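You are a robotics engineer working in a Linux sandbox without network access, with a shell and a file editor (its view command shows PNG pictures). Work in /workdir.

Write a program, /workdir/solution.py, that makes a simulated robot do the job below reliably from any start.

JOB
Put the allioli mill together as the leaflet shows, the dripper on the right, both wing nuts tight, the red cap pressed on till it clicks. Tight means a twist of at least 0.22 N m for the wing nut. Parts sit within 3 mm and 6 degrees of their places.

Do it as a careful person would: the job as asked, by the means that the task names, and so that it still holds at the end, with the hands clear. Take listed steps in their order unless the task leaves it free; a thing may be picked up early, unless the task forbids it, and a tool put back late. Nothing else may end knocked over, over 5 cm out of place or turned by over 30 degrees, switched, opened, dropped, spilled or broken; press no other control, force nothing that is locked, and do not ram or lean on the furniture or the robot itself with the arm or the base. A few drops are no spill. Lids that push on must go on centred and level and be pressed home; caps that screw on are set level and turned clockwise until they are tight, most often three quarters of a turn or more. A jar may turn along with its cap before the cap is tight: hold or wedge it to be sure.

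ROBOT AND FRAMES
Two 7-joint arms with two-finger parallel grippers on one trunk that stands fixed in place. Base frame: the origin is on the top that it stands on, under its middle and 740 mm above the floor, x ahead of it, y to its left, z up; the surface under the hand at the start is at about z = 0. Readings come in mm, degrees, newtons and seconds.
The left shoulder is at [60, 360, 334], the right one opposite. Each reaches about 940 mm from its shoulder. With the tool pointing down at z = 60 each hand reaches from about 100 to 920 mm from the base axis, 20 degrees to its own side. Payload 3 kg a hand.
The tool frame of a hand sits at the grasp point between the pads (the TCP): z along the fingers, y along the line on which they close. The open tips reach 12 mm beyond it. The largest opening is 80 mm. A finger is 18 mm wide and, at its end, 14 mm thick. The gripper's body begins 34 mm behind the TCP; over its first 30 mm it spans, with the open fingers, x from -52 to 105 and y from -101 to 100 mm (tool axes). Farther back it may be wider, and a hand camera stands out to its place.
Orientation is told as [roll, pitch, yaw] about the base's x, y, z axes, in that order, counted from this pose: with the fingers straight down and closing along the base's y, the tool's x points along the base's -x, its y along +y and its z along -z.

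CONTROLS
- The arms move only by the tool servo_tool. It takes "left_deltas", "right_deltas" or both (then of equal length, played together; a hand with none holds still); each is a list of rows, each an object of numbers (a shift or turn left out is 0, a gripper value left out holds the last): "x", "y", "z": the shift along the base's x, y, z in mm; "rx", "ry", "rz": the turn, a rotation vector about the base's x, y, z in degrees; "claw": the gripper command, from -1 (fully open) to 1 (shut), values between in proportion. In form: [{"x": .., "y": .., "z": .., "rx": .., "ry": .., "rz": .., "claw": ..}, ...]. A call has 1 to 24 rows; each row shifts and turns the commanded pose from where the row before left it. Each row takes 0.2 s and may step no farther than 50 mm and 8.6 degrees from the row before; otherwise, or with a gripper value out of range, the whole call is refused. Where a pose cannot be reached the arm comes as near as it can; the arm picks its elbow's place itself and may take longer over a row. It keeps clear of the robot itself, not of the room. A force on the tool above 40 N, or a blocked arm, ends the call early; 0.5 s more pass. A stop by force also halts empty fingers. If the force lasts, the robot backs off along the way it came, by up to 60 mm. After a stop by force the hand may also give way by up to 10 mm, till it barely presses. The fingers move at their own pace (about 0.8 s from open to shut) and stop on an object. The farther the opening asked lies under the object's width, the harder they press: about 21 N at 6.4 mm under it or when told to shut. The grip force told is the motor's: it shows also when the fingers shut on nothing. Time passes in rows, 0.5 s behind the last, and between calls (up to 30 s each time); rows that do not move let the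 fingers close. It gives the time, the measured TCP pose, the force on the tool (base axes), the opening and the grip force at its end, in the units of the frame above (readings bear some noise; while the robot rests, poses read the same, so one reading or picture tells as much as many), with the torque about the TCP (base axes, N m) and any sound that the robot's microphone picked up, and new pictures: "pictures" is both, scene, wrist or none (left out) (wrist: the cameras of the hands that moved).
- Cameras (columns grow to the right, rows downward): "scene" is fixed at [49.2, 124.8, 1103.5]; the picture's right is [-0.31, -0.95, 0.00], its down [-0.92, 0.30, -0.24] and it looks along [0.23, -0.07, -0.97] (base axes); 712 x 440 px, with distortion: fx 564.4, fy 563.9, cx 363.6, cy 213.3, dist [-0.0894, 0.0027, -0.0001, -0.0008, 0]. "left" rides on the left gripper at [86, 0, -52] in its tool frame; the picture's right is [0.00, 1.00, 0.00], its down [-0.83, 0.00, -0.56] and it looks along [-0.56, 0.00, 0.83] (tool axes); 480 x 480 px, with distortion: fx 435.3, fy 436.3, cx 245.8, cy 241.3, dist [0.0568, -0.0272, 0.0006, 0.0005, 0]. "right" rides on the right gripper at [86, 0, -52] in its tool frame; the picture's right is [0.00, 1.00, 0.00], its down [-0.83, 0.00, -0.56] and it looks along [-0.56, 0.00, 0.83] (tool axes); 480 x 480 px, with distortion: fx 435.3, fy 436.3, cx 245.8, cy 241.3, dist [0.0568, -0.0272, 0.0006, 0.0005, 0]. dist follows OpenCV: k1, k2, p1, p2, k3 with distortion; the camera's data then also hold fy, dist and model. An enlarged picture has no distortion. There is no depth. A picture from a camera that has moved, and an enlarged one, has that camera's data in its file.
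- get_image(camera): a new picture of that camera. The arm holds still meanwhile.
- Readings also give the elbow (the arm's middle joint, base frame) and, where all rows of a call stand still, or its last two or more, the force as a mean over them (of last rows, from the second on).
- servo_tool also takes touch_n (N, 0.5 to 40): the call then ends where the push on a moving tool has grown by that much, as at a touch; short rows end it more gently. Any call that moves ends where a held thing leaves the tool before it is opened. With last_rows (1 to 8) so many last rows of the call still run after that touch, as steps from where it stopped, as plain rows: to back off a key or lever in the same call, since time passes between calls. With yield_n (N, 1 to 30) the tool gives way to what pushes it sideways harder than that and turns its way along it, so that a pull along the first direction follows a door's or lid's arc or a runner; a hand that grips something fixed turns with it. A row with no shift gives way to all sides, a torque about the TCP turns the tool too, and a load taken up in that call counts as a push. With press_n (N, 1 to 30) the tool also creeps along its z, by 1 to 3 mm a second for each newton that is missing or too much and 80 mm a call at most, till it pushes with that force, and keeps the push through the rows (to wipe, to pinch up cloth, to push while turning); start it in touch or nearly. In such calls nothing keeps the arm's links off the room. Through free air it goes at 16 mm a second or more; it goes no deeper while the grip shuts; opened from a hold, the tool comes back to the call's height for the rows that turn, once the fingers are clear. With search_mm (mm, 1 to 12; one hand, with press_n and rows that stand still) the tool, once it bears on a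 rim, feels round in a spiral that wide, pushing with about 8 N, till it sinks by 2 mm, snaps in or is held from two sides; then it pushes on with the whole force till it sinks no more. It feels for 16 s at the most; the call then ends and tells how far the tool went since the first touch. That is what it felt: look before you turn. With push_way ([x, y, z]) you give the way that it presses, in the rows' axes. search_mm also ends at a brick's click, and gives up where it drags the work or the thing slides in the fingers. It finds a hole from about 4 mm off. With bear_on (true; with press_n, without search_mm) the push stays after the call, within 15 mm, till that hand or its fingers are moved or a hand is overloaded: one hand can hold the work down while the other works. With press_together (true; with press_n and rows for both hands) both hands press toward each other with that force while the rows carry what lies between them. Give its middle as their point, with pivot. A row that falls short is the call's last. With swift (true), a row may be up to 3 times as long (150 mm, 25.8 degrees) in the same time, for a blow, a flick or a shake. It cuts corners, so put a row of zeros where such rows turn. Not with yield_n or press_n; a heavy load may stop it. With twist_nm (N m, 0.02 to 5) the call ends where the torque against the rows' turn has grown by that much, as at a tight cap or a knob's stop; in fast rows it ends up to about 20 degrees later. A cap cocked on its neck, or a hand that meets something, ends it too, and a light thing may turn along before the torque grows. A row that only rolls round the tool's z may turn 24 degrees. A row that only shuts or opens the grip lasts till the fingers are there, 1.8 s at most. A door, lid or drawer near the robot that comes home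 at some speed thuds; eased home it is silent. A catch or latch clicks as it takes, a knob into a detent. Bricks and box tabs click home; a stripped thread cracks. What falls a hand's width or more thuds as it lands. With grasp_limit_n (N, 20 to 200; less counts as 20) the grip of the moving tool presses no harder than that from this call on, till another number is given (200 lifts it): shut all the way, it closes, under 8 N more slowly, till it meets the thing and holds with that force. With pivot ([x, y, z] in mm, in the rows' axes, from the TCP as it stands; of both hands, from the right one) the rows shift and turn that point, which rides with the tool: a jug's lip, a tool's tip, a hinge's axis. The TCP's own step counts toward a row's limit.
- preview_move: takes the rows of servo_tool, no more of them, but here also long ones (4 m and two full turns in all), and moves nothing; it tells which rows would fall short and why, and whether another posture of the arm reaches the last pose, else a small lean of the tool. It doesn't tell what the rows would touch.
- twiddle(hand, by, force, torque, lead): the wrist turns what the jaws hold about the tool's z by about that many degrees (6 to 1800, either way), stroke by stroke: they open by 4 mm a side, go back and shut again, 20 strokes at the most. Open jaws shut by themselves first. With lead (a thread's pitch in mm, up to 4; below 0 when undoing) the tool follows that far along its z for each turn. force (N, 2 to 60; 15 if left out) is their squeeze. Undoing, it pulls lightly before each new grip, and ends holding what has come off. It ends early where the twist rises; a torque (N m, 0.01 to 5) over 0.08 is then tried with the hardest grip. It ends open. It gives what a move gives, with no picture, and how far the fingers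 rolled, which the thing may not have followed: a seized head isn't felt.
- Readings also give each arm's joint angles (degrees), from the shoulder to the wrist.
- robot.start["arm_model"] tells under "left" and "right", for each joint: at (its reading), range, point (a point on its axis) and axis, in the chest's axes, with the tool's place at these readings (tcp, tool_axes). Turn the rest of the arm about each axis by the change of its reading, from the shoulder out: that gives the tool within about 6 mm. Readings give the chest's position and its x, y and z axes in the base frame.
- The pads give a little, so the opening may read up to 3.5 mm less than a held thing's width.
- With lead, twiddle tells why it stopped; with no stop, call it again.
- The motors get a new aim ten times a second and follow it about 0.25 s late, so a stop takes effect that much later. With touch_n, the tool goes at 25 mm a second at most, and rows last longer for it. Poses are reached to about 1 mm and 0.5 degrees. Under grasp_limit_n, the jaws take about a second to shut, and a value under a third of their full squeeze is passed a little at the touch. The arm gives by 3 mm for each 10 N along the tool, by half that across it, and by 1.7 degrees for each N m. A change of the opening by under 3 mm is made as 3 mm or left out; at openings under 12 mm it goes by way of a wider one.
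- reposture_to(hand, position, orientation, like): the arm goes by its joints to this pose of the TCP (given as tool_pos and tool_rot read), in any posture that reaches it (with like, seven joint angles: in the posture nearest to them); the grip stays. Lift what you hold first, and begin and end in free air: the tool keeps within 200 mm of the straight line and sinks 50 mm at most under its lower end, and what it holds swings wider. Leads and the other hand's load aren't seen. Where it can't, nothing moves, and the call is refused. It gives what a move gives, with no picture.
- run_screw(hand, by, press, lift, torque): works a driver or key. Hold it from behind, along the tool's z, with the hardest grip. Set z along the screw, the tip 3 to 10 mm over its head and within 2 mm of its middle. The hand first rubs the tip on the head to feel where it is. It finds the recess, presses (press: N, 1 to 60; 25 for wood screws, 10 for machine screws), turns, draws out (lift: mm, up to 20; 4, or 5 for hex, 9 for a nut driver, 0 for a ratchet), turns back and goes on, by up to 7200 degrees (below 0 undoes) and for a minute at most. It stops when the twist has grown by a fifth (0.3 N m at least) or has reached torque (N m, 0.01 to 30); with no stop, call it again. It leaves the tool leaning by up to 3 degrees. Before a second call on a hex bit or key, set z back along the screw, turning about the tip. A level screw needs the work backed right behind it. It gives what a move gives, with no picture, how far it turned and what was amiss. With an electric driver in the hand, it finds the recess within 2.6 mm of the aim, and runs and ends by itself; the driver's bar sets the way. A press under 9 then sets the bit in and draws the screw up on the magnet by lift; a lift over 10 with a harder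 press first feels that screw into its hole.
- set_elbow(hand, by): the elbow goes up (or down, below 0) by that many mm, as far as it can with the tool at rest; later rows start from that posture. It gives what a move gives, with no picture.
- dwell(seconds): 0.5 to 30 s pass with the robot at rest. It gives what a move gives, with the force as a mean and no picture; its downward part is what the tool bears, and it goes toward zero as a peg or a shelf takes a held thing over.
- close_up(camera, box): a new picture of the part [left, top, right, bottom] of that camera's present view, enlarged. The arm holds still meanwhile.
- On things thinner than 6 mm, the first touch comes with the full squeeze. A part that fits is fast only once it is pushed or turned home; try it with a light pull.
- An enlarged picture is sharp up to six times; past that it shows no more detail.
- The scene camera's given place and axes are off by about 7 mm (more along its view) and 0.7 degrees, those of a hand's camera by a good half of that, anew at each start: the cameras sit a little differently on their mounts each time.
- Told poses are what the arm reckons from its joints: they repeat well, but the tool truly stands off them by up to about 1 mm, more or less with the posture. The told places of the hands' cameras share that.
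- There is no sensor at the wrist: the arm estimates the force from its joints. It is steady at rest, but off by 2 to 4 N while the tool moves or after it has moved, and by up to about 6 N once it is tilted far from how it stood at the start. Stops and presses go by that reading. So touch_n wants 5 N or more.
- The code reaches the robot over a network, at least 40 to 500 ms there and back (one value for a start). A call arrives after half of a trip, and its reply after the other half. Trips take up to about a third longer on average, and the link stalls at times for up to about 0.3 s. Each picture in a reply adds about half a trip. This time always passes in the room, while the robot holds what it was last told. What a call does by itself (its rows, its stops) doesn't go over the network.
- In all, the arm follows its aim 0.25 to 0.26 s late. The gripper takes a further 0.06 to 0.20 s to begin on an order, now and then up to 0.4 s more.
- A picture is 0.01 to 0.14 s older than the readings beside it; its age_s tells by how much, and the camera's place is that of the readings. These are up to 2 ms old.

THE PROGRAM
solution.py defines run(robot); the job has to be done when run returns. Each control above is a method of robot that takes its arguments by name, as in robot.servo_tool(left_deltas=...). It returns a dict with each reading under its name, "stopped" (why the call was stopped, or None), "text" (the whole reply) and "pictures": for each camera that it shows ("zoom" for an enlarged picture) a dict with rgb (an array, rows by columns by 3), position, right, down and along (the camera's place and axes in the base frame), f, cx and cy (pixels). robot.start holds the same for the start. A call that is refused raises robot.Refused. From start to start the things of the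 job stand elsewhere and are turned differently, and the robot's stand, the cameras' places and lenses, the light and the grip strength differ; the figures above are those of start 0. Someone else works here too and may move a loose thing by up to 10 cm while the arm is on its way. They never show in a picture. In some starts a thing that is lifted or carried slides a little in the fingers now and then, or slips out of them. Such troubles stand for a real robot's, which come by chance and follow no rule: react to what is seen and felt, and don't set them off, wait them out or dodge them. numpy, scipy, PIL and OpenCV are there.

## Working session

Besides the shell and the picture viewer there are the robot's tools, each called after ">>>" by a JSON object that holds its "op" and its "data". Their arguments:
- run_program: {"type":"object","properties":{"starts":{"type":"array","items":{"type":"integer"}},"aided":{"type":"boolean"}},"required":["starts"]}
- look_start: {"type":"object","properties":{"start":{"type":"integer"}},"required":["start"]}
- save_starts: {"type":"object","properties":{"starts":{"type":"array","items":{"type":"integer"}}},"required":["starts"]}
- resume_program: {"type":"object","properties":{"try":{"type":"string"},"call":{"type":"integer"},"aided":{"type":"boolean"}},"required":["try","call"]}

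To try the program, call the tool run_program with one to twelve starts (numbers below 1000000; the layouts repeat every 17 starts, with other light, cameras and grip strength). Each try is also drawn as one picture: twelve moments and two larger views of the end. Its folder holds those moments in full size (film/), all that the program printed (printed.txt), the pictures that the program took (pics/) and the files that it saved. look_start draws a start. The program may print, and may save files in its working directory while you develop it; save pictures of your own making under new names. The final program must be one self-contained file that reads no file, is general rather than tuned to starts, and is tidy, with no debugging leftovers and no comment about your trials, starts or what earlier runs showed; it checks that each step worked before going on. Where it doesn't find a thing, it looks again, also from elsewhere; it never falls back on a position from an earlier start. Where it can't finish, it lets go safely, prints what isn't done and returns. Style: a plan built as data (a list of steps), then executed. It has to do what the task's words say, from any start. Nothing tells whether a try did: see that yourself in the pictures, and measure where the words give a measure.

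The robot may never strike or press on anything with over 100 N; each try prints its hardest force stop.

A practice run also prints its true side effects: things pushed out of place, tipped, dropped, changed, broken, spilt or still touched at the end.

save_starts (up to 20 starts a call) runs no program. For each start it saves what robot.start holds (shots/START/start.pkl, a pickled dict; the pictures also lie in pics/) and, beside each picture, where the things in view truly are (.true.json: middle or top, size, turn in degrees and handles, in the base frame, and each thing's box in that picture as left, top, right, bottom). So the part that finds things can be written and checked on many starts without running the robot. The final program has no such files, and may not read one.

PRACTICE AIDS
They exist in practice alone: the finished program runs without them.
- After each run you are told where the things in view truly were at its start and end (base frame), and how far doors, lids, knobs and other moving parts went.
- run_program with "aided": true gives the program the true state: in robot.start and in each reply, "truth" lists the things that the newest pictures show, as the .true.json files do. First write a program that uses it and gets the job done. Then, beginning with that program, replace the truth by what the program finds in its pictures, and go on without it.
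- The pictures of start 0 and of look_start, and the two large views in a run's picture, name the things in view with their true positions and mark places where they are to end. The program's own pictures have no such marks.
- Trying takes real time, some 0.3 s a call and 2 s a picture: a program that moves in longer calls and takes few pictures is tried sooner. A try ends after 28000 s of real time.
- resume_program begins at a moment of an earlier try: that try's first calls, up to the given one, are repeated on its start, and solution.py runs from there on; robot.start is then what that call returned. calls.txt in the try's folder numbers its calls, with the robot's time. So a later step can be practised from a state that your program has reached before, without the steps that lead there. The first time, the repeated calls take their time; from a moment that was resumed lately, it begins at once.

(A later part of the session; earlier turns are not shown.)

```bash
cd /workdir; ls; wc -l src/*; cat src/10_geometry.py src/20_solids.py src/30_parts.py
```

```text
dev
pics
runs
shots
solution.py
src
start0
   92 src/10_geometry.py
  133 src/20_solids.py
  163 src/30_parts.py
  275 src/40_vision.py
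  123 src/50_arm.py
  136 src/60_room.py
  345 src/70_skills.py
   31 src/80_plan.py
 1298 total
import re
from collections import namedtuple
from itertools import product

import cv2
import numpy as np
from scipy.spatial.transform import Rotation

UP = np.array([0.0, 0.0, 1.0])
TOOL_DOWN = np.diag([-1.0, 1.0, -1.0])


# ---------------------------------------------------------------- geometry

def turn(vector_deg):
    """Rotation matrix of a rotation vector in degrees."""
    return cv2.Rodrigues(np.radians(np.asarray(vector_deg, float)))[0]


def turn_vector(matrix):
    return Rotation.from_matrix(matrix).as_rotvec(degrees=True)


def wrap(angle, period=360.0):
    return (angle + period / 2) % period - period / 2


def unit(vectors):
    return vectors / np.maximum(np.linalg.norm(vectors, axis=-1, keepdims=True), 1e-9)


def heading(vector):
    return float(np.degrees(np.arctan2(vector[1], vector[0])))


def direction(angle):
    return np.array([np.cos(np.radians(angle)), np.sin(np.radians(angle)), 0.0])


def tool_axes(yaw, lean=0.0):
    """Tool pointing down, turned by yaw, its body leant ahead about the closing line."""
    return turn([0, 0, yaw]) @ turn([0, lean, 0]) @ TOOL_DOWN


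class Pose:
    """A rigid place: a point p and axes R."""

    def __init__(self, p=(0, 0, 0), R=None):
        self.p = np.array(p, float)
        self.R = np.eye(3) if R is None else np.array(R, float)

    @staticmethod
    def upright(x, y, z, yaw=0.0):
        return Pose([x, y, z], turn([0, 0, yaw]))

    def __matmul__(self, other):
        return Pose(self.p + self.R @ other.p, self.R @ other.R)

    def __call__(self, points):
        return np.asarray(points, float) @ self.R.T + self.p

    def local(self, points):
        return (np.asarray(points, float) - self.p) @ self.R

    def inverse(self):
        return Pose(-self.R.T @ self.p, self.R.T)

    def shifted(self, shift):
        return Pose(self.p + shift, self.R)

    def raised(self, height):
        return self.shifted(height * UP)

    def nudged(self, change):
        """Shifted and turned in its own axes by (x, y, z, rx, ry, rz)."""
        return self @ Pose(change[:3], turn(change[3:]))

    def towards(self, other, share):
        swing = turn(share * turn_vector(other.R @ self.R.T))
        return Pose(self.p + share * (other.p - self.p), swing @ self.R)

    def gap(self, other):
        """Distance in mm and angle in degrees to another pose."""
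        return np.linalg.norm(other.p - self.p), np.linalg.norm(turn_vector(other.R @ self.R.T))

    @property
    def yaw(self):
        return heading(self.R[:, 0])

    @property
    def tilt(self):
        return float(np.degrees(np.arccos(np.clip(self.R[2, 2], -1, 1))))


# ------------------------------------------------------------------ solids

SKIN = 0.25


class Outline:
    """A flat polygon, drawn finely, that tells which points lie well inside it."""
    SCALE = 10

    def __init__(self, corners):
        corners = np.asarray(corners, float)
        self.origin = corners.min(0) - 1
        size = ((corners.max(0) + 1 - self.origin) * self.SCALE).astype(int)
        mask = np.zeros((size[1] + 1, size[0] + 1), np.uint8)
        cv2.fillPoly(mask, [np.round((corners - self.origin) * self.SCALE).astype(np.int32)], 1)
        self.mask = cv2.erode(mask, np.ones((7, 7), np.uint8)).astype(bool)

    def holds(self, u, v):
        col = np.clip((u - self.origin[0]) * self.SCALE, 0, self.mask.shape[1] - 1).astype(int)
        row = np.clip((v - self.origin[1]) * self.SCALE, 0, self.mask.shape[0] - 1).astype(int)
        return self.mask[row, col]


def along_line(start, end, count):
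    share = (np.arange(count)[:, None] + 0.5) / count
    return start + share * (end - start), np.tile(unit(end - start), (count, 1))


def along_circle(centre, radius, count):
    angle = np.arange(count) * 2 * np.pi / count
    out = np.stack([np.cos(angle), np.sin(angle), 0 * angle], 1)
    return centre + radius * out, np.cross(UP, out)


class Lathe:
    """A solid turned about an upright axis. Its profile lists (radius, height, marks):
    'c' marks a circle that shows as an edge, 'o' one that shows only where it is the outline,
    and 's' a side, up to the next point, whose outline shows."""

    def __init__(self, profile, at=(0, 0), pitch=2.0):
        self.profile = np.array([point[:2] for point in profile], float)
        self.marks = [point[2] for point in profile]
        self.centre = np.array([at[0], at[1], 0.0])
        self.pitch = pitch
        self.outline = Outline([(r if r > 0 else -1, z) for r, z in self.profile])

    def holds(self, points):
        radius = np.hypot(points[..., 0] - self.centre[0], points[..., 1] - self.centre[1])
        return self.outline.holds(radius, points[..., 2])

    def edges(self, eye):
        eye = eye - self.centre
        sides = np.roll(self.profile, -1, 0) - self.profile
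        for index, ((r, z), (dr, dz), marks) in enumerate(zip(self.profile, sides, self.marks)):
            if 'c' in marks or 'o' in marks:
                points, tangents = along_circle(z * UP, r, 4 * max(5, round(1.5 * r / self.pitch)))
                outward = points[:, :2] @ eye[:2] / r - r
                facing = [outward * side[1] > (eye[2] - z) * side[0] for side in (sides[index - 1], sides[index])]
                shown = (facing[0] != facing[1]) | ('c' in marks)
                yield self.centre + points[shown], tangents[shown]
            if 's' in marks:
                cosine = (r + (eye[2] - z) * dr / dz) / max(np.hypot(*eye[:2]), 1e-6)
                for side in (-1, 1) if abs(cosine) < 0.98 else ():
                    out = direction(heading(eye) + side * np.degrees(np.arccos(cosine)))
                    start = self.centre + r * out + z * UP
                    yield along_line(start, start + dr * out + dz * UP, max(2, round(abs(dz) / self.pitch)))


class Slab:
    """A polygon in two axes, drawn out from low to high along the third, with round holes (u, v, radius)."""

    def __init__(self, corners, low, high, axes=(0, 1, 2), holes=(), pitch=2.0):
        self.corners, self.low, self.high = np.array(corners, float), low, high
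        self.axes, self.holes, self.pitch = axes, holes, pitch
        self.outline = Outline(corners)

    def holds(self, points):
        u, v, w = (points[..., axis] for axis in self.axes)
        inside = self.outline.holds(u, v) & (w > self.low + SKIN) & (w < self.high - SKIN)
        for hole_u, hole_v, radius in self.holes:
            inside &= np.hypot(u - hole_u, v - hole_v) > radius + SKIN
        return inside

    def point(self, corner, w):
        point = np.zeros(3)
        point[list(self.axes)] = corner[0], corner[1], w
        return point

    def edges(self, eye):
        for first, second in zip(self.corners, np.roll(self.corners, -1, 0)):
            for ends in (((first, self.low), (second, self.low)), ((first, self.high), (second, self.high)),
                         ((first, self.low), (first, self.high))):
                start, end = self.point(*ends[0]), self.point(*ends[1])
                yield along_line(start, end, max(2, round(np.linalg.norm(end - start) / self.pitch)))
        for u, v, radius in self.holes:
            yield along_circle(self.point((u, v), self.high), radius, 4 * max(6, round(radius)))


def block(xs, ys, zs, **options):
    return Slab([(xs[0], ys[0]), (xs[1], ys[0]), (xs[1], ys[1]), (xs[0], ys[1])], *zs, **options)


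class Shape:
    """Solids fixed together, with their foot at z = 0."""

    def __init__(self, *solids):
        self.solids = solids
        points = self.edges(np.array([1e4, 0.0, 0.0]))[0]
        self.low, self.high = points.min(0) - 1, points.max(0) + 1

    def edges(self, eye):
        pieces = [piece for solid in self.solids for piece in solid.edges(eye)]
        return np.vstack([piece[0] for piece in pieces]), np.vstack([piece[1] for piece in pieces])

    def holds(self, points):
        return np.any([solid.holds(points) for solid in self.solids], axis=0)

    def hides(self, points, eye):
        """Which of the points this shape hides from the eye (all in its own axes)."""
        rays = unit(eye - points)
        rays = np.where(np.abs(rays) < 1e-6, 1e-6, rays)
        walls = np.stack([(self.low - points) / rays, (self.high - points) / rays])
        enter = np.maximum(walls.min(0).max(1), 0.0)
        leave = np.minimum(walls.max(0).min(1), np.linalg.norm(eye - points, axis=1))
        crossing = np.flatnonzero(leave > enter)
        hidden = np.zeros(len(points), bool)
        if len(crossing):
            count = int(np.clip((leave - enter)[crossing].max() / 0.8, 8, 120))
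            steps = enter[crossing, None] + (leave - enter)[crossing, None] * np.linspace(0, 1, count) ** 1.5
            hidden[crossing] = self.holds(points[crossing, None] + steps[..., None] * rays[crossing, None]).any(1)
        return hidden


# ------------------------------------------------------- the mill's parts

def dots(xs, ys, z):
    return np.array([(x, y, z) for x in xs for y in ys], float)


def hoop(radii, z, at=(0, 0)):
    return np.vstack([along_circle(np.array([at[0], at[1], z]), r, max(6, round(r)))[0] for r in radii])


def border(half_x, half_y, z):
    xs, ys = np.linspace(-half_x, half_x, 15), np.linspace(-half_y, half_y, 7)
    return np.vstack([dots(xs, (-half_y, half_y), z), dots((-half_x, half_x), ys, z)])


Drum = namedtuple('Drum', 'x y radius bottom top')
Crate = namedtuple('Crate', 'middle half slope', defaults=(0.0,))
Pinch = namedtuple('Pinch', 'height floor width margin yaws at rim slant fits', defaults=(None, 0.0, 0.0, 0.0, True))
Pinch.__doc__ = """A way to hold a thing. height: of the grasp point; floor: the lowest that a fingertip may come;
margin: room for each open finger; yaws: of the hand against the thing (None: any); at: along the thing's x;
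rim, slant: the radius and the outward slope of a wall that is pinched;
fits: whether the thing can be fitted that way, or only be moved."""
Kind = namedtuple('Kind', 'name shape tints bulk period pinches rest sunk guesses', defaults=((), 0.0, -1.0, (0,)))
Kind.__doc__ = """What a sort of thing looks like and how it is held.
tints: (colour, points, weight) seen from above; a weight below zero means 'not this colour'.
bulk: rough solids to keep clear of.  period: the turn after which it looks the same (0: round).
pinches: the ways to hold it, the best first.
rest: the height of its foot before use.  sunk: hidden up to there.  guesses: turns that colours don't tell apart."""

POST_X, POST_TOP, STUD_TOP, BRIDGE_TOP = 85.0, 106.0, 132.0, 120.0
DRIPPER_X = 36.0

BASE = Kind(
    'base',
    Shape(block((-110, 110), (-65, 65), (0, 16), pitch=6),
          Lathe([(37.5, 16, ''), (42, 16, ''), (42, 25, 'c'), (37.5, 25, 'c')], pitch=3),
          *[Lathe([(0, 16, ''), (12.5, 16, ''), (8, 22, 's'), (8, POST_TOP, 'c'), (3, POST_TOP, 's'),
                   (3, STUD_TOP - 2, ''), (2, STUD_TOP, 'c'), (0, STUD_TOP, '')], at=(x, 0), pitch=2.5)
            for x in (-POST_X, POST_X)],
          *[Lathe([(0, 16, ''), (4.2, 16, ''), (4.2, 19.3, 'c'), (0, 19.3, '')], at=(x, y))
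            for x in (-97, 97) for y in (-52, 52)]),
    [('brown', dots(np.linspace(-104, 104, 17), (-59, -46, 46, 59), 16), 1), ('yellow', hoop([39], 25), 1),
     ('brown', border(118, 73, 16), -0.7)],
    [Crate((0, 0, 8), (110, 65, 8)), Drum(0, 0, 42, 0, 25)]
    + [Drum(x, 0, r, 0, top) for x in (-POST_X, POST_X) for r, top in ((8.5, POST_TOP), (3, STUD_TOP))],
    180, sunk=1)

LEAFLET = Kind(
    'leaflet',
    Shape(Slab([(-96.4, 5.4), (55.4, 264), (56.4, 264), (-95.4, 5.4)], -210, 210, axes=(1, 2, 0), pitch=8)),
    [('pale', dots(np.linspace(-203, 203, 30), [-92], 13), 1),
     ('pale', dots(np.linspace(-203, 203, 30), [-76], 40), 0.4),
     ('blue', dots(np.linspace(-203, 203, 30), [-108], 5), 1),
     ('blue', dots((-222, 222), (-92, -80, -68), 13), 0.5)],
    [Crate((0, -14, 131), (212, 153, 9), 60.0), Crate((0, 60, 110), (212, 38, 110))],
    360)

HOLDER = Kind(
    'holder',
    Shape(block((-75, 75), (-35, 35), (0, 11.5), pitch=4),
          Lathe([(18, 11, ''), (25, 11, 's'), (25, 98, 'c'), (18, 98, '')], at=(40, 0)),
          Lathe([(7, 11, ''), (14, 11, 's'), (14, 38, ''), (7, 38, '')], at=(-45, 0))),
    [('brown', dots(np.linspace(-70, 70, 15), (-30, 30), 12), 1), ('brown', hoop([23.5], 98, (40, 0)), 0.5),
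     ('brown', border(83, 43, 12), -0.8)],
    [Crate((0, 0, 6), (75, 35, 6)), Drum(40, 0, 25, 0, 98), Drum(-45, 0, 14, 0, 38)],
    360, sunk=1, guesses=(0, 180))

MORTAR = Kind(
    'mortar',
    Shape(Lathe([(0, 0, ''), (35.4, 0, 'cs'), (35.4, 8.5, 's'), (46, 30, 'os'), (51, 49, 'os'), (51.7, 57, 'os'),
                 (51.1, 62, 'c'), (45.9, 62, 'c'), (44, 48, ''), (38, 30, ''), (26, 13.8, 'c'), (0, 13.8, '')])),
    [('yellow', hoop([40, 48], 62), 1), ('yellow', hoop([58], 62), -0.7)],
    [Drum(0, 0, 36, 0, 12), Drum(0, 0, 46, 12, 30), Drum(0, 0, 52, 30, 62)],
    0, [Pinch(height=53, floor=38, width=6.5, margin=10, rim=47.5, slant=9)])

RING = Kind(
    'splash ring',
    Shape(Lathe([(40.4, 0, 'c'), (44, 0, ''), (44.5, 7, ''), (51.1, 7, 'os'), (51.1, 9.7, 'c'), (45.6, 9.7, 's'),
                 (45.6, 26, 'c'), (41.5, 26, 'c')])),
    [('pale', hoop([43.6], 26), 1), ('blue', hoop([8, 18], 0), 0.7), ('pale', hoop([59], 10), -0.5)],
    [Drum(0, 0, 51, 0, 10), Drum(0, 0, 46, 0, 26)],
    0, [Pinch(height=19, floor=11.5, width=4.2, margin=10, rim=43.6)])

BRIDGE = Kind(
    'bridge',
    Shape(block((-100, 100), (-26, 26), (0, 14), pitch=3,
                holes=[(0, 0, 17.9), (DRIPPER_X, 0, 7.3), (-POST_X, 0, 3.8), (POST_X, 0, 3.8)])),
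    [('wood', np.vstack([dots(np.linspace(-95, 95, 20), (-22, 22), 14), dots((-70, -36, 60), [0], 14)]), 1),
     ('wood', hoop([6], 14), -0.4), ('wood', border(106, 32, 14), -0.7)],
    [Crate((0, 0, 7), (100, 26, 7))],
    360, [Pinch(height=7, floor=3, width=52, margin=9, yaws=(0,), at=at) for at in (-12, -28, 20, -44, 44, -60, -76)],
    rest=14, guesses=(0, 180))

WING = [(7.4, 2.6), (18.7, 11), (18.7, 22), (12.6, 22), (7.4, 11.8)]
NUT = Kind(
    'wing nut',
    Shape(Lathe([(3.25, 0, ''), (8.5, 0, 'cs'), (8.5, 12, 'c'), (3.25, 12, 'c')], pitch=1),
          *[Slab([(side * x, z) for x, z in WING], -1.65, 1.65, axes=(0, 2, 1), pitch=1.5) for side in (-1, 1)]),
    [('yellow', hoop([6], 12), 1), ('blue', dots((-15, -12, 12, 15), [0], 17), -0.6),
     ('blue', np.vstack([hoop([27], 8), dots((-10, 0, 10), (-16, 16), 8)]), 1)],
    [Drum(0, 0, 8.5, 0, 12), Crate((0, 0, 13), (19, 2, 9))],
    180, [Pinch(height=14, floor=2, width=37.4, margin=7, yaws=(90, -90)),
          Pinch(height=7, floor=2, width=17, margin=7, yaws=(0, 180), fits=False)], guesses=(0, 60, 120))

BEATER = Kind(
    'beater',
    Shape(Slab([(-6.5, 0), (6.5, 0), (14.8, 9), (14.8, 28), (7.5, 39), (-7.5, 39), (-14.8, 28), (-14.8, 9)],
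               -4, 4, axes=(0, 2, 1)),
          Lathe([(0, 39, ''), (4, 39, 's'), (4, 71, ''), (15.3, 71, 'cs'), (17.5, 74, 's'), (17.5, 83, ''),
                 (21.5, 83, 'cs'), (21.5, 88, 'c'), (9, 88, 'cs'), (9, 142, 'c'), (2.9, 142, ''), (2.9, 153, 's'),
                 (2.9, 162, ''), (2, 164, 'c'), (0, 164, '')], pitch=1.5),
          block((-4, 4), (-4, 4), (142, 152), pitch=1)),
    [('pale', hoop([14, 19], 88), 1), ('wood', dots((-4, 4), (-4, 4), 115), 0.6), ('pale', hoop([26], 84), -0.7)],
    [Drum(0, 0, 15.5, 0, 71), Drum(0, 0, 21.5, 71, 88), Drum(0, 0, 9, 88, 142), Drum(0, 0, 5.7, 142, 152),
     Drum(0, 0, 3, 152, 164)],
    180, [Pinch(height=135, floor=120, width=18, margin=10)], rest=15, sunk=82, guesses=(0, 30, 60))

DRIPPER = Kind(
    'dripper',
    Shape(Lathe([(0, 0, ''), (1.9, 0, 'cs'), (6.7, 11, 's'), (6.7, 22, ''), (10.4, 22, 'cs'), (10.4, 25, 's'),
                 (20, 40, 's'), (20, 62, 'c'), (16.9, 62, 'c'), (16.9, 41, ''), (5, 28, ''), (0, 28, '')],
                pitch=1.5)),
    [('yellow', hoop([13, 18.5], 62), 1), ('yellow', hoop([26], 62), -0.8)],
    [Drum(0, 0, 7, 0, 22), Drum(0, 0, 20, 22, 62)],
    0, [Pinch(height=57, floor=43, width=40, margin=8)], rest=16, sunk=24)

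LID = Kind(
    'dripper lid',
    Shape(Lathe([(0, 0, ''), (14.7, 0, 'cs'), (16.2, 2, 's'), (16.2, 7, ''), (20, 7, 'cs'), (20, 10, 'c'),
                 (6.5, 10, 'cs'), (6.5, 21.5, 'c'), (5, 23, 'c'), (0, 23, '')], pitch=1.2)),
    [('green', hoop([9, 16], 10), 1), ('green', hoop([26], 10), -0.7)],
    [Drum(0, 0, 20, 0, 10), Drum(0, 0, 6.5, 0, 23)],
    0, [Pinch(height=17, floor=11.5, width=13, margin=8)])

KNOB_X = -49.3
CRANK = Kind(
    'crank',
    Shape(block((-11, 11), (-11, 11), (0, 10), pitch=1.5), block((-4.5, 4.5), (-4.5, 4.5), (9.9, 10), pitch=1),
          block((-57, -11), (-7, 7), (0, 5), pitch=2),
          Lathe([(0, 5, ''), (6, 5, 's'), (9.5, 12, 's'), (9.5, 37, 'c'), (7, 40, 'c'), (0, 40, '')],
                at=(KNOB_X, 0), pitch=1.5)),
    [('green', np.vstack([dots((-8, 8), (-8, 0, 8), 8), dots((-30, -22, -15), (-3, 3), 8)]), 1),
     ('wood', hoop([5], 37, (KNOB_X, 0)), 0.8), ('green', dots((-25, -5, 17), (-17, 17), 8), -0.5)],
    [Crate((0, 0, 5), (11, 11, 5)), Crate((-30, 0, 3), (27, 7, 3)), Drum(KNOB_X, 0, 9.5, 0, 40)],
    360, [Pinch(height=6, floor=2, width=22, margin=8, yaws=(180,)),
          Pinch(height=28, floor=14, width=19, margin=8, at=KNOB_X, fits=False)])

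CAP = Kind(
    'red cap',
    Shape(Lathe([(3.5, 0, 'c'), (9, 0, 'cs'), (9, 14, 'cs'), (6, 17, 'c'), (0, 17, ''), (0, 12, ''), (3.5, 12, '')],
                pitch=1)),
    [('red', hoop([2, 6], 15), 1), ('red', hoop([18], 10), -0.4), ('blue', hoop([20], 8), 0.4)],
    [Drum(0, 0, 9, 0, 17)],
    0, [Pinch(height=9, floor=2, width=18, margin=7)])

BRIDGE_REST = Kind('bridge rest', None, [], [Crate((0, 0, 7), (66, 30, 7))], 180)
ARM_FOOT = Kind('arm foot', None, [], [Drum(-30, 0, 112, 0, 60), Drum(0, 0, 85, 0, 400)], 0)

# One finger, in the tool's axes, with its pad at y = 0; a little oversize, to mask it in pictures.
FINGER = Shape(Slab([(-1.2, 12.8), (15, 12.8), (15, -9), (28, -27), (28, -40), (9, -40), (9, -14), (-1.2, -11.5)],
                    -11, 11, axes=(1, 2, 0)))
```

```bash
cd /workdir; cat src/40_vision.py src/50_arm.py
```

```text
# ------------------------------------------------------------------ vision

TABLE_TINT = np.array([0.80, 1.0, 1.19], np.float32)
# colour: (hue from, hue to, least saturation, most saturation, least brightness, most brightness)
COLOURS = {
    'blue': (185, 235, 0.17, 1.0, 0.3, 3.0),
    'pale': (-60, 300, 0.0, 0.16, 0.8, 4.0),
    'yellow': (36, 75, 0.2, 1.0, 0.15, 4.0),
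    'wood': (20, 42, 0.2, 0.62, 0.85, 4.0),
    'brown': (0, 38, 0.15, 0.75, 0.1, 0.95),
    'green': (90, 172, 0.18, 1.0, 0.1, 3.0),
    'red': (-25, 13, 0.33, 1.0, 0.3, 4.0),
}
FOUND = 0.42

Match = namedtuple('Match', 'pose support seen')


class View:
    """One picture, with the place of its camera and of the fingers that stand in its way."""

    def __init__(self, picture, mount=np.zeros(6), fingers=()):
        axes = np.array([picture['right'], picture['down'], picture['along']], float).T
        self.told = Pose(picture['position'], Rotation.from_matrix(axes).as_matrix())
        self.camera = self.told.nudged(mount)
        self.fingers = list(fingers)
        self.focal = np.array([picture['f'], picture.get('fy', picture['f'])], float)
        self.centre = np.array([picture['cx'], picture['cy']], float)
        self.distortion = np.array(picture.get('dist', np.zeros(5)), float)
        self.rgb = np.asarray(picture['rgb'], np.float32)
        self.size = np.array(self.rgb.shape[1::-1])
        self.image = cv2.GaussianBlur(np.sqrt(self.rgb * 255), (0, 0), 0.8)
        dx, dy = (cv2.Sobel(self.image, cv2.CV_32F, *order, scale=1 / 8) for order in ((1, 0), (0, 1)))
        energy = (dx * dx + dy * dy).sum(2)
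        self.grain = max(2.5, 2.5 * float(np.sqrt(np.median(energy))))
        lines = np.dstack([(dx * dx - dy * dy).sum(2), 2 * (dx * dy).sum(2)])
        self.lines = lines / (energy + (2 * self.grain) ** 2)[..., None]
        self.masks = {}

    def pixels(self, seen):
        """Pixels of points given in the camera's axes."""
        flat = np.clip(seen[..., :2] / np.maximum(seen[..., 2:], 1.0), -1.2, 1.2)
        x, y = flat[..., 0], flat[..., 1]
        square = x * x + y * y
        k1, k2, p1, p2, k3 = self.distortion
        gain = 1 + square * (k1 + square * (k2 + square * k3))
        bent = np.stack([x * gain + 2 * p1 * x * y + p2 * (square + 2 * x * x),
                         y * gain + p1 * (square + 2 * y * y) + 2 * p2 * x * y], -1)
        return bent * self.focal + self.centre

    def project(self, points):
        return self.pixels(self.camera.local(points))

    def inside(self, pixels, margin=3):
        return ((pixels > margin) & (pixels < self.size - 1 - margin)).all(-1)

    def covered(self, points, blockers=()):
        """Which of the points are out of the picture or behind a finger or a blocker."""
        covered = ~self.inside(self.project(points)) | (self.camera.local(points)[:, 2] < 15)
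        for shape, pose in self.fingers + list(blockers):
            rest = np.flatnonzero(~covered)
            covered[rest] = shape.hides(pose.local(points[rest]), pose.local(self.camera.p))
        return covered

    def mask(self, colour):
        """Where the picture has that colour, the table serving as the grey card; 'clear': free of fingers."""
        if not self.masks:
            smooth = cv2.GaussianBlur(self.rgb, (0, 0), 0.8)
            red, green, blue = smooth[::3, ::3].reshape(-1, 3).T
            table = smooth[::3, ::3].reshape(-1, 3)[(blue > 1.2 * red) & (blue > 1.03 * green)]
            level = np.median(table, 0) if len(table) > 500 else TABLE_TINT * np.median(green)
            hue, saturation, value = cv2.split(cv2.cvtColor(smooth * (TABLE_TINT / level), cv2.COLOR_RGB2HSV))
            hue = np.where(hue > 300, hue - 360, hue)
            for name, (h0, h1, s0, s1, v0, v1) in COLOURS.items():
                self.masks[name] = ((hue >= h0) & (hue <= h1) & (saturation >= s0) & (saturation <= s1)
                                    & (value >= v0) & (value <= v1)).astype(np.float32)
            self.masks['clear'] = np.ones(hue.shape, np.float32)
            for shape, pose in self.fingers:
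                corners = self.project(pose(shape.edges(np.zeros(3))[0]))
                cv2.fillConvexPoly(self.masks['clear'], cv2.convexHull(corners.astype(np.int32)), 0)
        return self.masks[colour]

    def edge_offsets(self, pixels, normals, reach):
        """For each pixel, the distance along its normal to the likeliest edge, and that edge's weight."""
        steps = np.arange(-reach - 1, reach + 1.01, 0.5)
        sideways = normals[:, ::-1] * (-1, 1)
        spots = pixels[:, None] + steps[:, None] * normals[:, None]
        profile = sum(sample(self.image, spots + side * sideways[:, None]) for side in (-1, 0, 1)) / 3
        slope = np.linalg.norm(profile[:, 2:] - profile[:, :-2], axis=2)
        steps = steps[2:-2]
        before, here, after = slope[:, :-2], slope[:, 1:-1], slope[:, 2:]
        merit = ((here >= before) & (here > after)) * np.sqrt(here) * np.exp(-1.2 * (steps / reach) ** 2)
        best = np.arange(len(pixels)), merit.argmax(1)
        bend = np.minimum(before[best] - 2 * here[best] + after[best], -1e-6)
        weight = np.clip((here[best] - 0.6 * self.grain) / (3 * self.grain), 0, 1) * (merit[best] > 0)
        return steps[best[1]] + np.clip(0.25 * (before[best] - after[best]) / bend, -0.5, 0.5), weight

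    def line_agreement(self, pixels, normals, blur):
        """For each column of pixels: how well its points lie on edges that run their way."""
        doubled = np.stack([normals[:, 0] ** 2 - normals[:, 1] ** 2, 2 * normals.prod(1)], 1).astype(np.float32)
        lines = sample(cv2.GaussianBlur(self.lines, (0, 0), blur), pixels, 0)
        return (1 + blur) * np.einsum('ptk,pk->t', lines, doubled) / len(pixels)


def sample(image, pixels, outside=None):
    """The image's values at a table of pixels."""
    mode = dict(borderMode=cv2.BORDER_REPLICATE) if outside is None else dict(borderValue=outside)
    return cv2.remap(image, pixels.astype(np.float32), None, cv2.INTER_LINEAR, **mode)


class Sight:
    """A shape in a view; placing gives its pose in the camera's axes for a change of the unknowns."""

    def __init__(self, view, shape, placing, blockers=(), sunk=-1.0):
        self.view, self.shape, self.placing, self.blockers, self.sunk = view, shape, placing, blockers, sunk

    def trace(self, change):
        """The edge points that show, their pixels and their normals in the picture."""
        pose = self.placing(change)
        eye = pose.inverse().p
        points, tangents = self.shape.edges(eye)
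        shown = points[:, 2] > self.sunk
        shown[shown] = ~self.view.covered((self.view.camera @ pose)(points[shown]), self.blockers)
        shown[shown] = ~self.shape.hides(points[shown], eye)
        points, tangents = points[shown], tangents[shown]
        pixels = self.view.pixels(pose(points))
        along = unit(self.view.pixels(pose(points + 0.1 * tangents)) - pixels)
        return points, pixels, along[:, ::-1] * (1, -1)

    def motion(self, change, spread, points, pixels):
        """How far each point moves in the picture when an unknown changes by its spread."""
        return np.stack([(self.view.pixels(self.placing(change + 0.01 * step)(points)) - pixels) / 0.01
                         for step in np.diag(spread)[spread > 0]], 2)

    def support(self, change):
        """The share of its edge points that lie on an edge of the picture, and their number."""
        _, pixels, normals = self.trace(change)
        if len(pixels) < 8:
            return 0.0, len(pixels)
        offsets, weights = self.view.edge_offsets(pixels, normals, 3)
        return float(np.mean((np.abs(offsets) < 1.3) * np.minimum(1, 3 * weights))), len(pixels)


def rough_change(sights, spread):
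    """The change that lays the most points on edges of their direction, found by ever finer random tries."""
    traces, none = [], np.zeros(len(spread))
    for sight in sights:
        points, pixels, normals = (part[::len(part) // 160 + 1] for part in sight.trace(none))
        if len(points) >= 8:
            traces.append((sight.view, pixels, normals, sight.motion(none, spread, points, pixels)))
    chance = np.random.default_rng(0)
    best = np.zeros((1, np.count_nonzero(spread)))
    for width in (1.0, 0.5, 0.25, 0.12, 0.06):
        count = 300 * best.shape[1]
        tries = np.vstack([best, chance.choice(best, count) + width * chance.normal(size=(count, best.shape[1]))])
        merit = np.zeros(len(tries))
        for view, pixels, normals, motion in traces:
            travel = np.linalg.norm(np.einsum('pku,pk->pu', motion, normals), axis=1).mean()
            moved = pixels[:, None] + (motion @ tries.T).transpose(0, 2, 1)
            merit += view.line_agreement(moved, normals, max(0.8, 0.18 * width * travel)) * min(1, len(pixels) / 60)
        best = tries[np.argsort(-merit / (1 + 0.02 * (tries ** 2).sum(1)))[:30]]
    none[spread > 0] = best[0] * spread[spread > 0]
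    return none


def align(sights, spread):
    """The change of the unknowns that lays the shapes on the pictures' edges.
    spread: how far each unknown is expected to be off."""
    spread = np.array(spread, float)
    free = spread > 0
    change = rough_change(sights, spread)
    for reach in (6, 4, 3, 2.5, 2.5):
        slopes, offsets, weights = [], [], []
        for sight in sights:
            points, pixels, normals = sight.trace(change)
            if len(points) >= 8:
                found = sight.view.edge_offsets(pixels, normals, reach)
                slopes.append(np.einsum('pku,pk->pu', sight.motion(change, spread, points, pixels), normals))
                offsets.append(found[0])
                weights.append(found[1] * min(1.0, 60 / len(points)))
        if not slopes:
            break
        slopes, offsets, weights = np.vstack(slopes), np.concatenate(offsets), np.concatenate(weights)
        noise, step = max(0.6, reach / 4), np.zeros(free.sum())
        for _ in range(6):
            trust = weights / noise ** 2 / (1 + ((offsets - slopes @ step) / (1.3 * noise)) ** 2) ** 2
            step = np.linalg.solve(slopes.T @ (slopes * trust[:, None]) + np.eye(len(step)),
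                                   slopes.T @ (trust * offsets) - change[free] / spread[free])
        change[free] += step * spread[free]
    return change


def fit(views, shape, pose, spread, blockers=(), sunk=-1.0, about=None):
    """The pose near the given one at which the shape matches the views; spread is in the axes of about."""
    about = about or pose
    within = about.inverse() @ pose
    sights = [Sight(view, shape, lambda change, back=view.camera.inverse(): back @ about.nudged(change) @ within,
                    blockers, sunk) for view in views]
    change = align(sights, spread)
    supports, counts = np.array([sight.support(change) for sight in sights]).T
    support = float(supports @ counts / max(counts.sum(), 1))
    return Match(about.nudged(change) @ within, support, int(counts.sum()))


def tint_share(views, colour, weight, points, pool=lambda table: table):
    """For a table of points: how far the views agree that they have (or, by the weight's sign, lack) the colour."""
    agreed, seen = 0.03, 0.05
    for view in views:
        pixels = view.project(points)
        clear, shown = sample(view.mask('clear'), pixels, 0), sample(view.mask(colour), pixels, 0)
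        agreed, seen = agreed + pool(clear * (shown if weight > 0 else 1 - shown)), seen + pool(clear)
    return agreed / seen


def blend(shares, kind):
    """From 0 to 1: how well all of a kind's colours are met."""
    weights = [abs(tint[2]) for tint in kind.tints]
    return np.exp(sum(weight * np.log(share + 0.01) for weight, share in zip(weights, shares)) / sum(weights))


def likely_places(views, kind, around, span, count, height):
    """Upright poses within span of a point at which the colours best suit that kind of thing."""
    extent = max(np.abs(points[:, :2]).max() for _, points, _ in kind.tints) * 1.42
    cell = 2.0 if extent < 100 else 3.0 if extent < 200 else 5.0
    half = int(extent / cell) + 2
    steps = np.arange(-int(span / cell) - half, int(span / cell) + half + 1) * cell
    grid = np.stack(np.meshgrid(around[0] + steps, around[1] + steps, indexing='ij'), -1)
    layers = [tint_share(views, colour, weight, np.dstack([grid, np.full(grid.shape[:2], points[0, 2] + height)]))
              for colour, points, weight in kind.tints]
    yaws = np.arange(0, kind.period, min(20.0, 200 * cell / extent)) if kind.period else [0.0]
    size = len(steps) - 2 * half
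    best, best_yaw = np.zeros((size, size), np.float32), np.zeros((size, size))
    for yaw in yaws:
        shares = []
        for layer, (_, points, _) in zip(layers, kind.tints):
            cells = np.round(points @ turn([0, 0, yaw]).T / cell).astype(int)[:, :2] + half
            shares.append(sum(layer[i:i + size, j:j + size] for i, j in cells) / len(cells))
        merit = blend(shares, kind)
        best_yaw[merit > best] = yaw
        best = np.maximum(best, merit)
    places = []
    for _ in range(count):
        i, j = np.unravel_index(best.argmax(), best.shape)
        if best[i, j] < 0.63:
            break
        places.append(Pose.upright(*grid[i + half, j + half], height, best_yaw[i, j]))
        cv2.circle(best, (int(j), int(i)), int(max(24, extent / 3) / cell), 0, -1)
    return places


def fit_standing(views, kind, pose, spread, blockers=()):
    """Fits a thing that stands upright at a known height; the support also counts its colours."""
    swing = min(15.0, 60 * spread / np.abs([kind.shape.low[0], kind.shape.high[0]]).max()) if kind.period else 0
    match = fit(views, kind.shape, pose, (spread, spread, 0, 0, 0, swing), blockers, kind.sunk)
    shares = [tint_share(views, colour, weight, match.pose(points)[None], np.mean)
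              for colour, points, weight in kind.tints]
    colours = np.clip((blend(shares, kind) - 0.45) / 0.3, 0, 1)
    return match._replace(support=match.support * colours * min(1.0, match.seen / 25))


def seek(views, kind, around, span, count=1, blockers=(), is_free=lambda pose: True):
    """The best matches of that kind of thing, standing within span of a point."""
    matches = []
    for pose in filter(is_free, likely_places(views, kind, around, span, count + 3, kind.rest)):
        match = max((fit_standing(views, kind, pose.nudged([0, 0, 0, 0, 0, angle]), 4, blockers)
                     for angle in kind.guesses), key=lambda tried: tried.support)
        if match.support > FOUND and all(match.pose.gap(other.pose)[0] > 15 for other in matches):
            matches.append(match)
    return sorted(matches, key=lambda match: -match.support)[:count]


def finger_places(tool, opening):
    return [(FINGER, tool @ Pose([0, side * opening / 2, 0], turn([0, 0, 90 - 90 * side]))) for side in (-1, 1)]


# -------------------------------------------------------------------- arms

class Trouble(Exception):
    """Something did not come off as it should."""


def rows_through(poses):
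    """The servo rows that lead from the first pose through the others."""
    return [dict(zip(('x', 'y', 'z', 'rx', 'ry', 'rz'), map(float, (*(b.p - a.p), *turn_vector(b.R @ a.R.T)))))
            for a, b in zip(poses, poses[1:])]


def hand_yaw(tool):
    return heading(tool.R[:, 1]) - 90


class Hand:
    """One arm with its gripper and its camera."""
    ROWS = 24

    def __init__(self, robot, name):
        self.robot, self.name = robot, name
        self.side = 1 if name == 'left' else -1
        chest = Pose(robot.start['chest position'], np.transpose(robot.start['chest axes']))
        self.shoulder = chest(robot.start['arm_model'][name]['point'][0])
        self.mount = np.zeros(6)
        self.home = self.mill = self.load = self.pinch = self.grip = None
        self.note(robot.start)
        self.aim = self.pose

    def note(self, reply):
        axes = Rotation.from_euler('xyz', reply[self.name + '_tool_rot'], degrees=True).as_matrix()
        self.pose = Pose(reply[self.name + '_tool_pos'], axes @ TOOL_DOWN)
        self.opening = reply[self.name + '_opening']
        self.elbow = np.array(reply[self.name + '_elbow'])
        self.reply = reply

    def wrist_turn(self, tool):
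        """The hand's yaw against the arm's plane, counted from the middle of the wrist's range."""
        return wrap(hand_yaw(tool) - heading(tool.p - self.shoulder) + 45 * self.side)

    def glide(self, start, goal, step, swing):
        """Poses on the way to the goal, turning the way round that the wrist allows."""
        spin = (self.wrist_turn(goal) - self.wrist_turn(start)
                + wrap(heading(goal.p - self.shoulder) - heading(start.p - self.shoulder)))
        if start.gap(goal)[1] < 20:
            spin = wrap(spin)
        rest = turn_vector((turn(spin * UP) @ start.R).T @ goal.R)
        count = int(max(start.gap(goal)[0] / step, np.linalg.norm([spin, *rest]) / swing)) + 1
        return [Pose(start.p + share * (goal.p - start.p), turn(share * spin * UP) @ start.R @ turn(share * rest))
                for share in np.arange(1, count + 1) / count]

    def way(self, goals, step, swing):
        poses = [self.aim]
        for goal in goals:
            poses += self.glide(poses[-1], goal, step, swing)
        return poses

    def can_reach(self, *goals):
        rows = rows_through(self.way(goals, 300, 60))
        return 'fall short' not in self.robot.preview_move(**{self.name + '_deltas': rows})['text']

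    def play(self, rows, goal, **options):
        """Plays rows that end at the goal; tells why they were stopped, if they were.
        The aim is where the motors are reckoned to be sent: the hand stands a little off it, by chance."""
        for first in range(0, len(rows), self.ROWS):
            self.note(self.robot.servo_tool(**{self.name + '_deltas': rows[first:first + self.ROWS]}, **options))
            if self.reply['stopped']:
                break
        miss, angle = self.pose.gap(goal)
        self.aim = goal.towards(self.pose, 1.0 if self.reply['stopped'] or miss > 2 or angle > 2 else 0.3)
        return self.reply['stopped']

    def move(self, *goals, step=45.0):
        """Goes through the goals in free air."""
        stopped = self.play(rows_through(self.way(goals, step, 8.0)), goals[-1])
        if stopped:
            raise Trouble('the %s hand was stopped: %s' % (self.name, stopped))
        if self.pose.gap(goals[-1])[0] > 12:
            raise Trouble('the %s hand did not get there' % self.name)

    def feel(self, goal, step, force=8.0):
        """Goes slowly to the goal; tells whether it touched something first."""
        return bool(self.play(rows_through(self.way([goal], step, 3.0)), goal, touch_n=force))

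    def settle(self, goal):
        """Works off what is left of the way to a near goal."""
        for _ in range(3):
            miss, angle = self.pose.gap(goal)
            if miss < 0.6 and angle < 0.5:
                break
            self.move(goal, step=10.0)

    def press(self, force, seconds, **options):
        """Pushes straight down with that force."""
        return self.play([{'z': 0.0}] * round(seconds / 0.2), self.aim, press_n=force, push_way=[0, 0, -1], **options)

    def open_to(self, width):
        self.play([{'claw': float(np.clip(1 - width / 40, -1, 1))}], self.aim)

    def view(self, picture):
        return View(picture, self.mount, finger_places(self.pose, self.opening))

    def look(self):
        return self.view(self.robot.get_image(camera=self.name)['pictures'][self.name])

    def look_closely(self, view, points):
        """An enlarged picture of the part of the view in which the points lie."""
        pixels = np.clip(view.project(points), 0, view.size - 1)
        half = np.clip(np.ptp(pixels, axis=0).max() / 2 + 14, 60, view.size.min() / 2 - 1)
        middle = np.clip((pixels.min(0) + pixels.max(0)) / 2, half, view.size - half)
        box = [int(edge) for edge in (*(middle - half), *(middle + half))]
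        return self.view(self.robot.close_up(camera=self.name, box=box)['pictures']['zoom'])

    def elbow_swing(self):
        """How far the elbow stands beside the plane through shoulder and hand."""
        return abs(np.cross(unit((self.pose.p - self.shoulder) * (1, 1, 0)), self.elbow - self.shoulder)[2])

    def raise_elbow(self):
        if self.elbow_swing() > 60:
            self.note(self.robot.set_elbow(hand=self.name, by=400))
```

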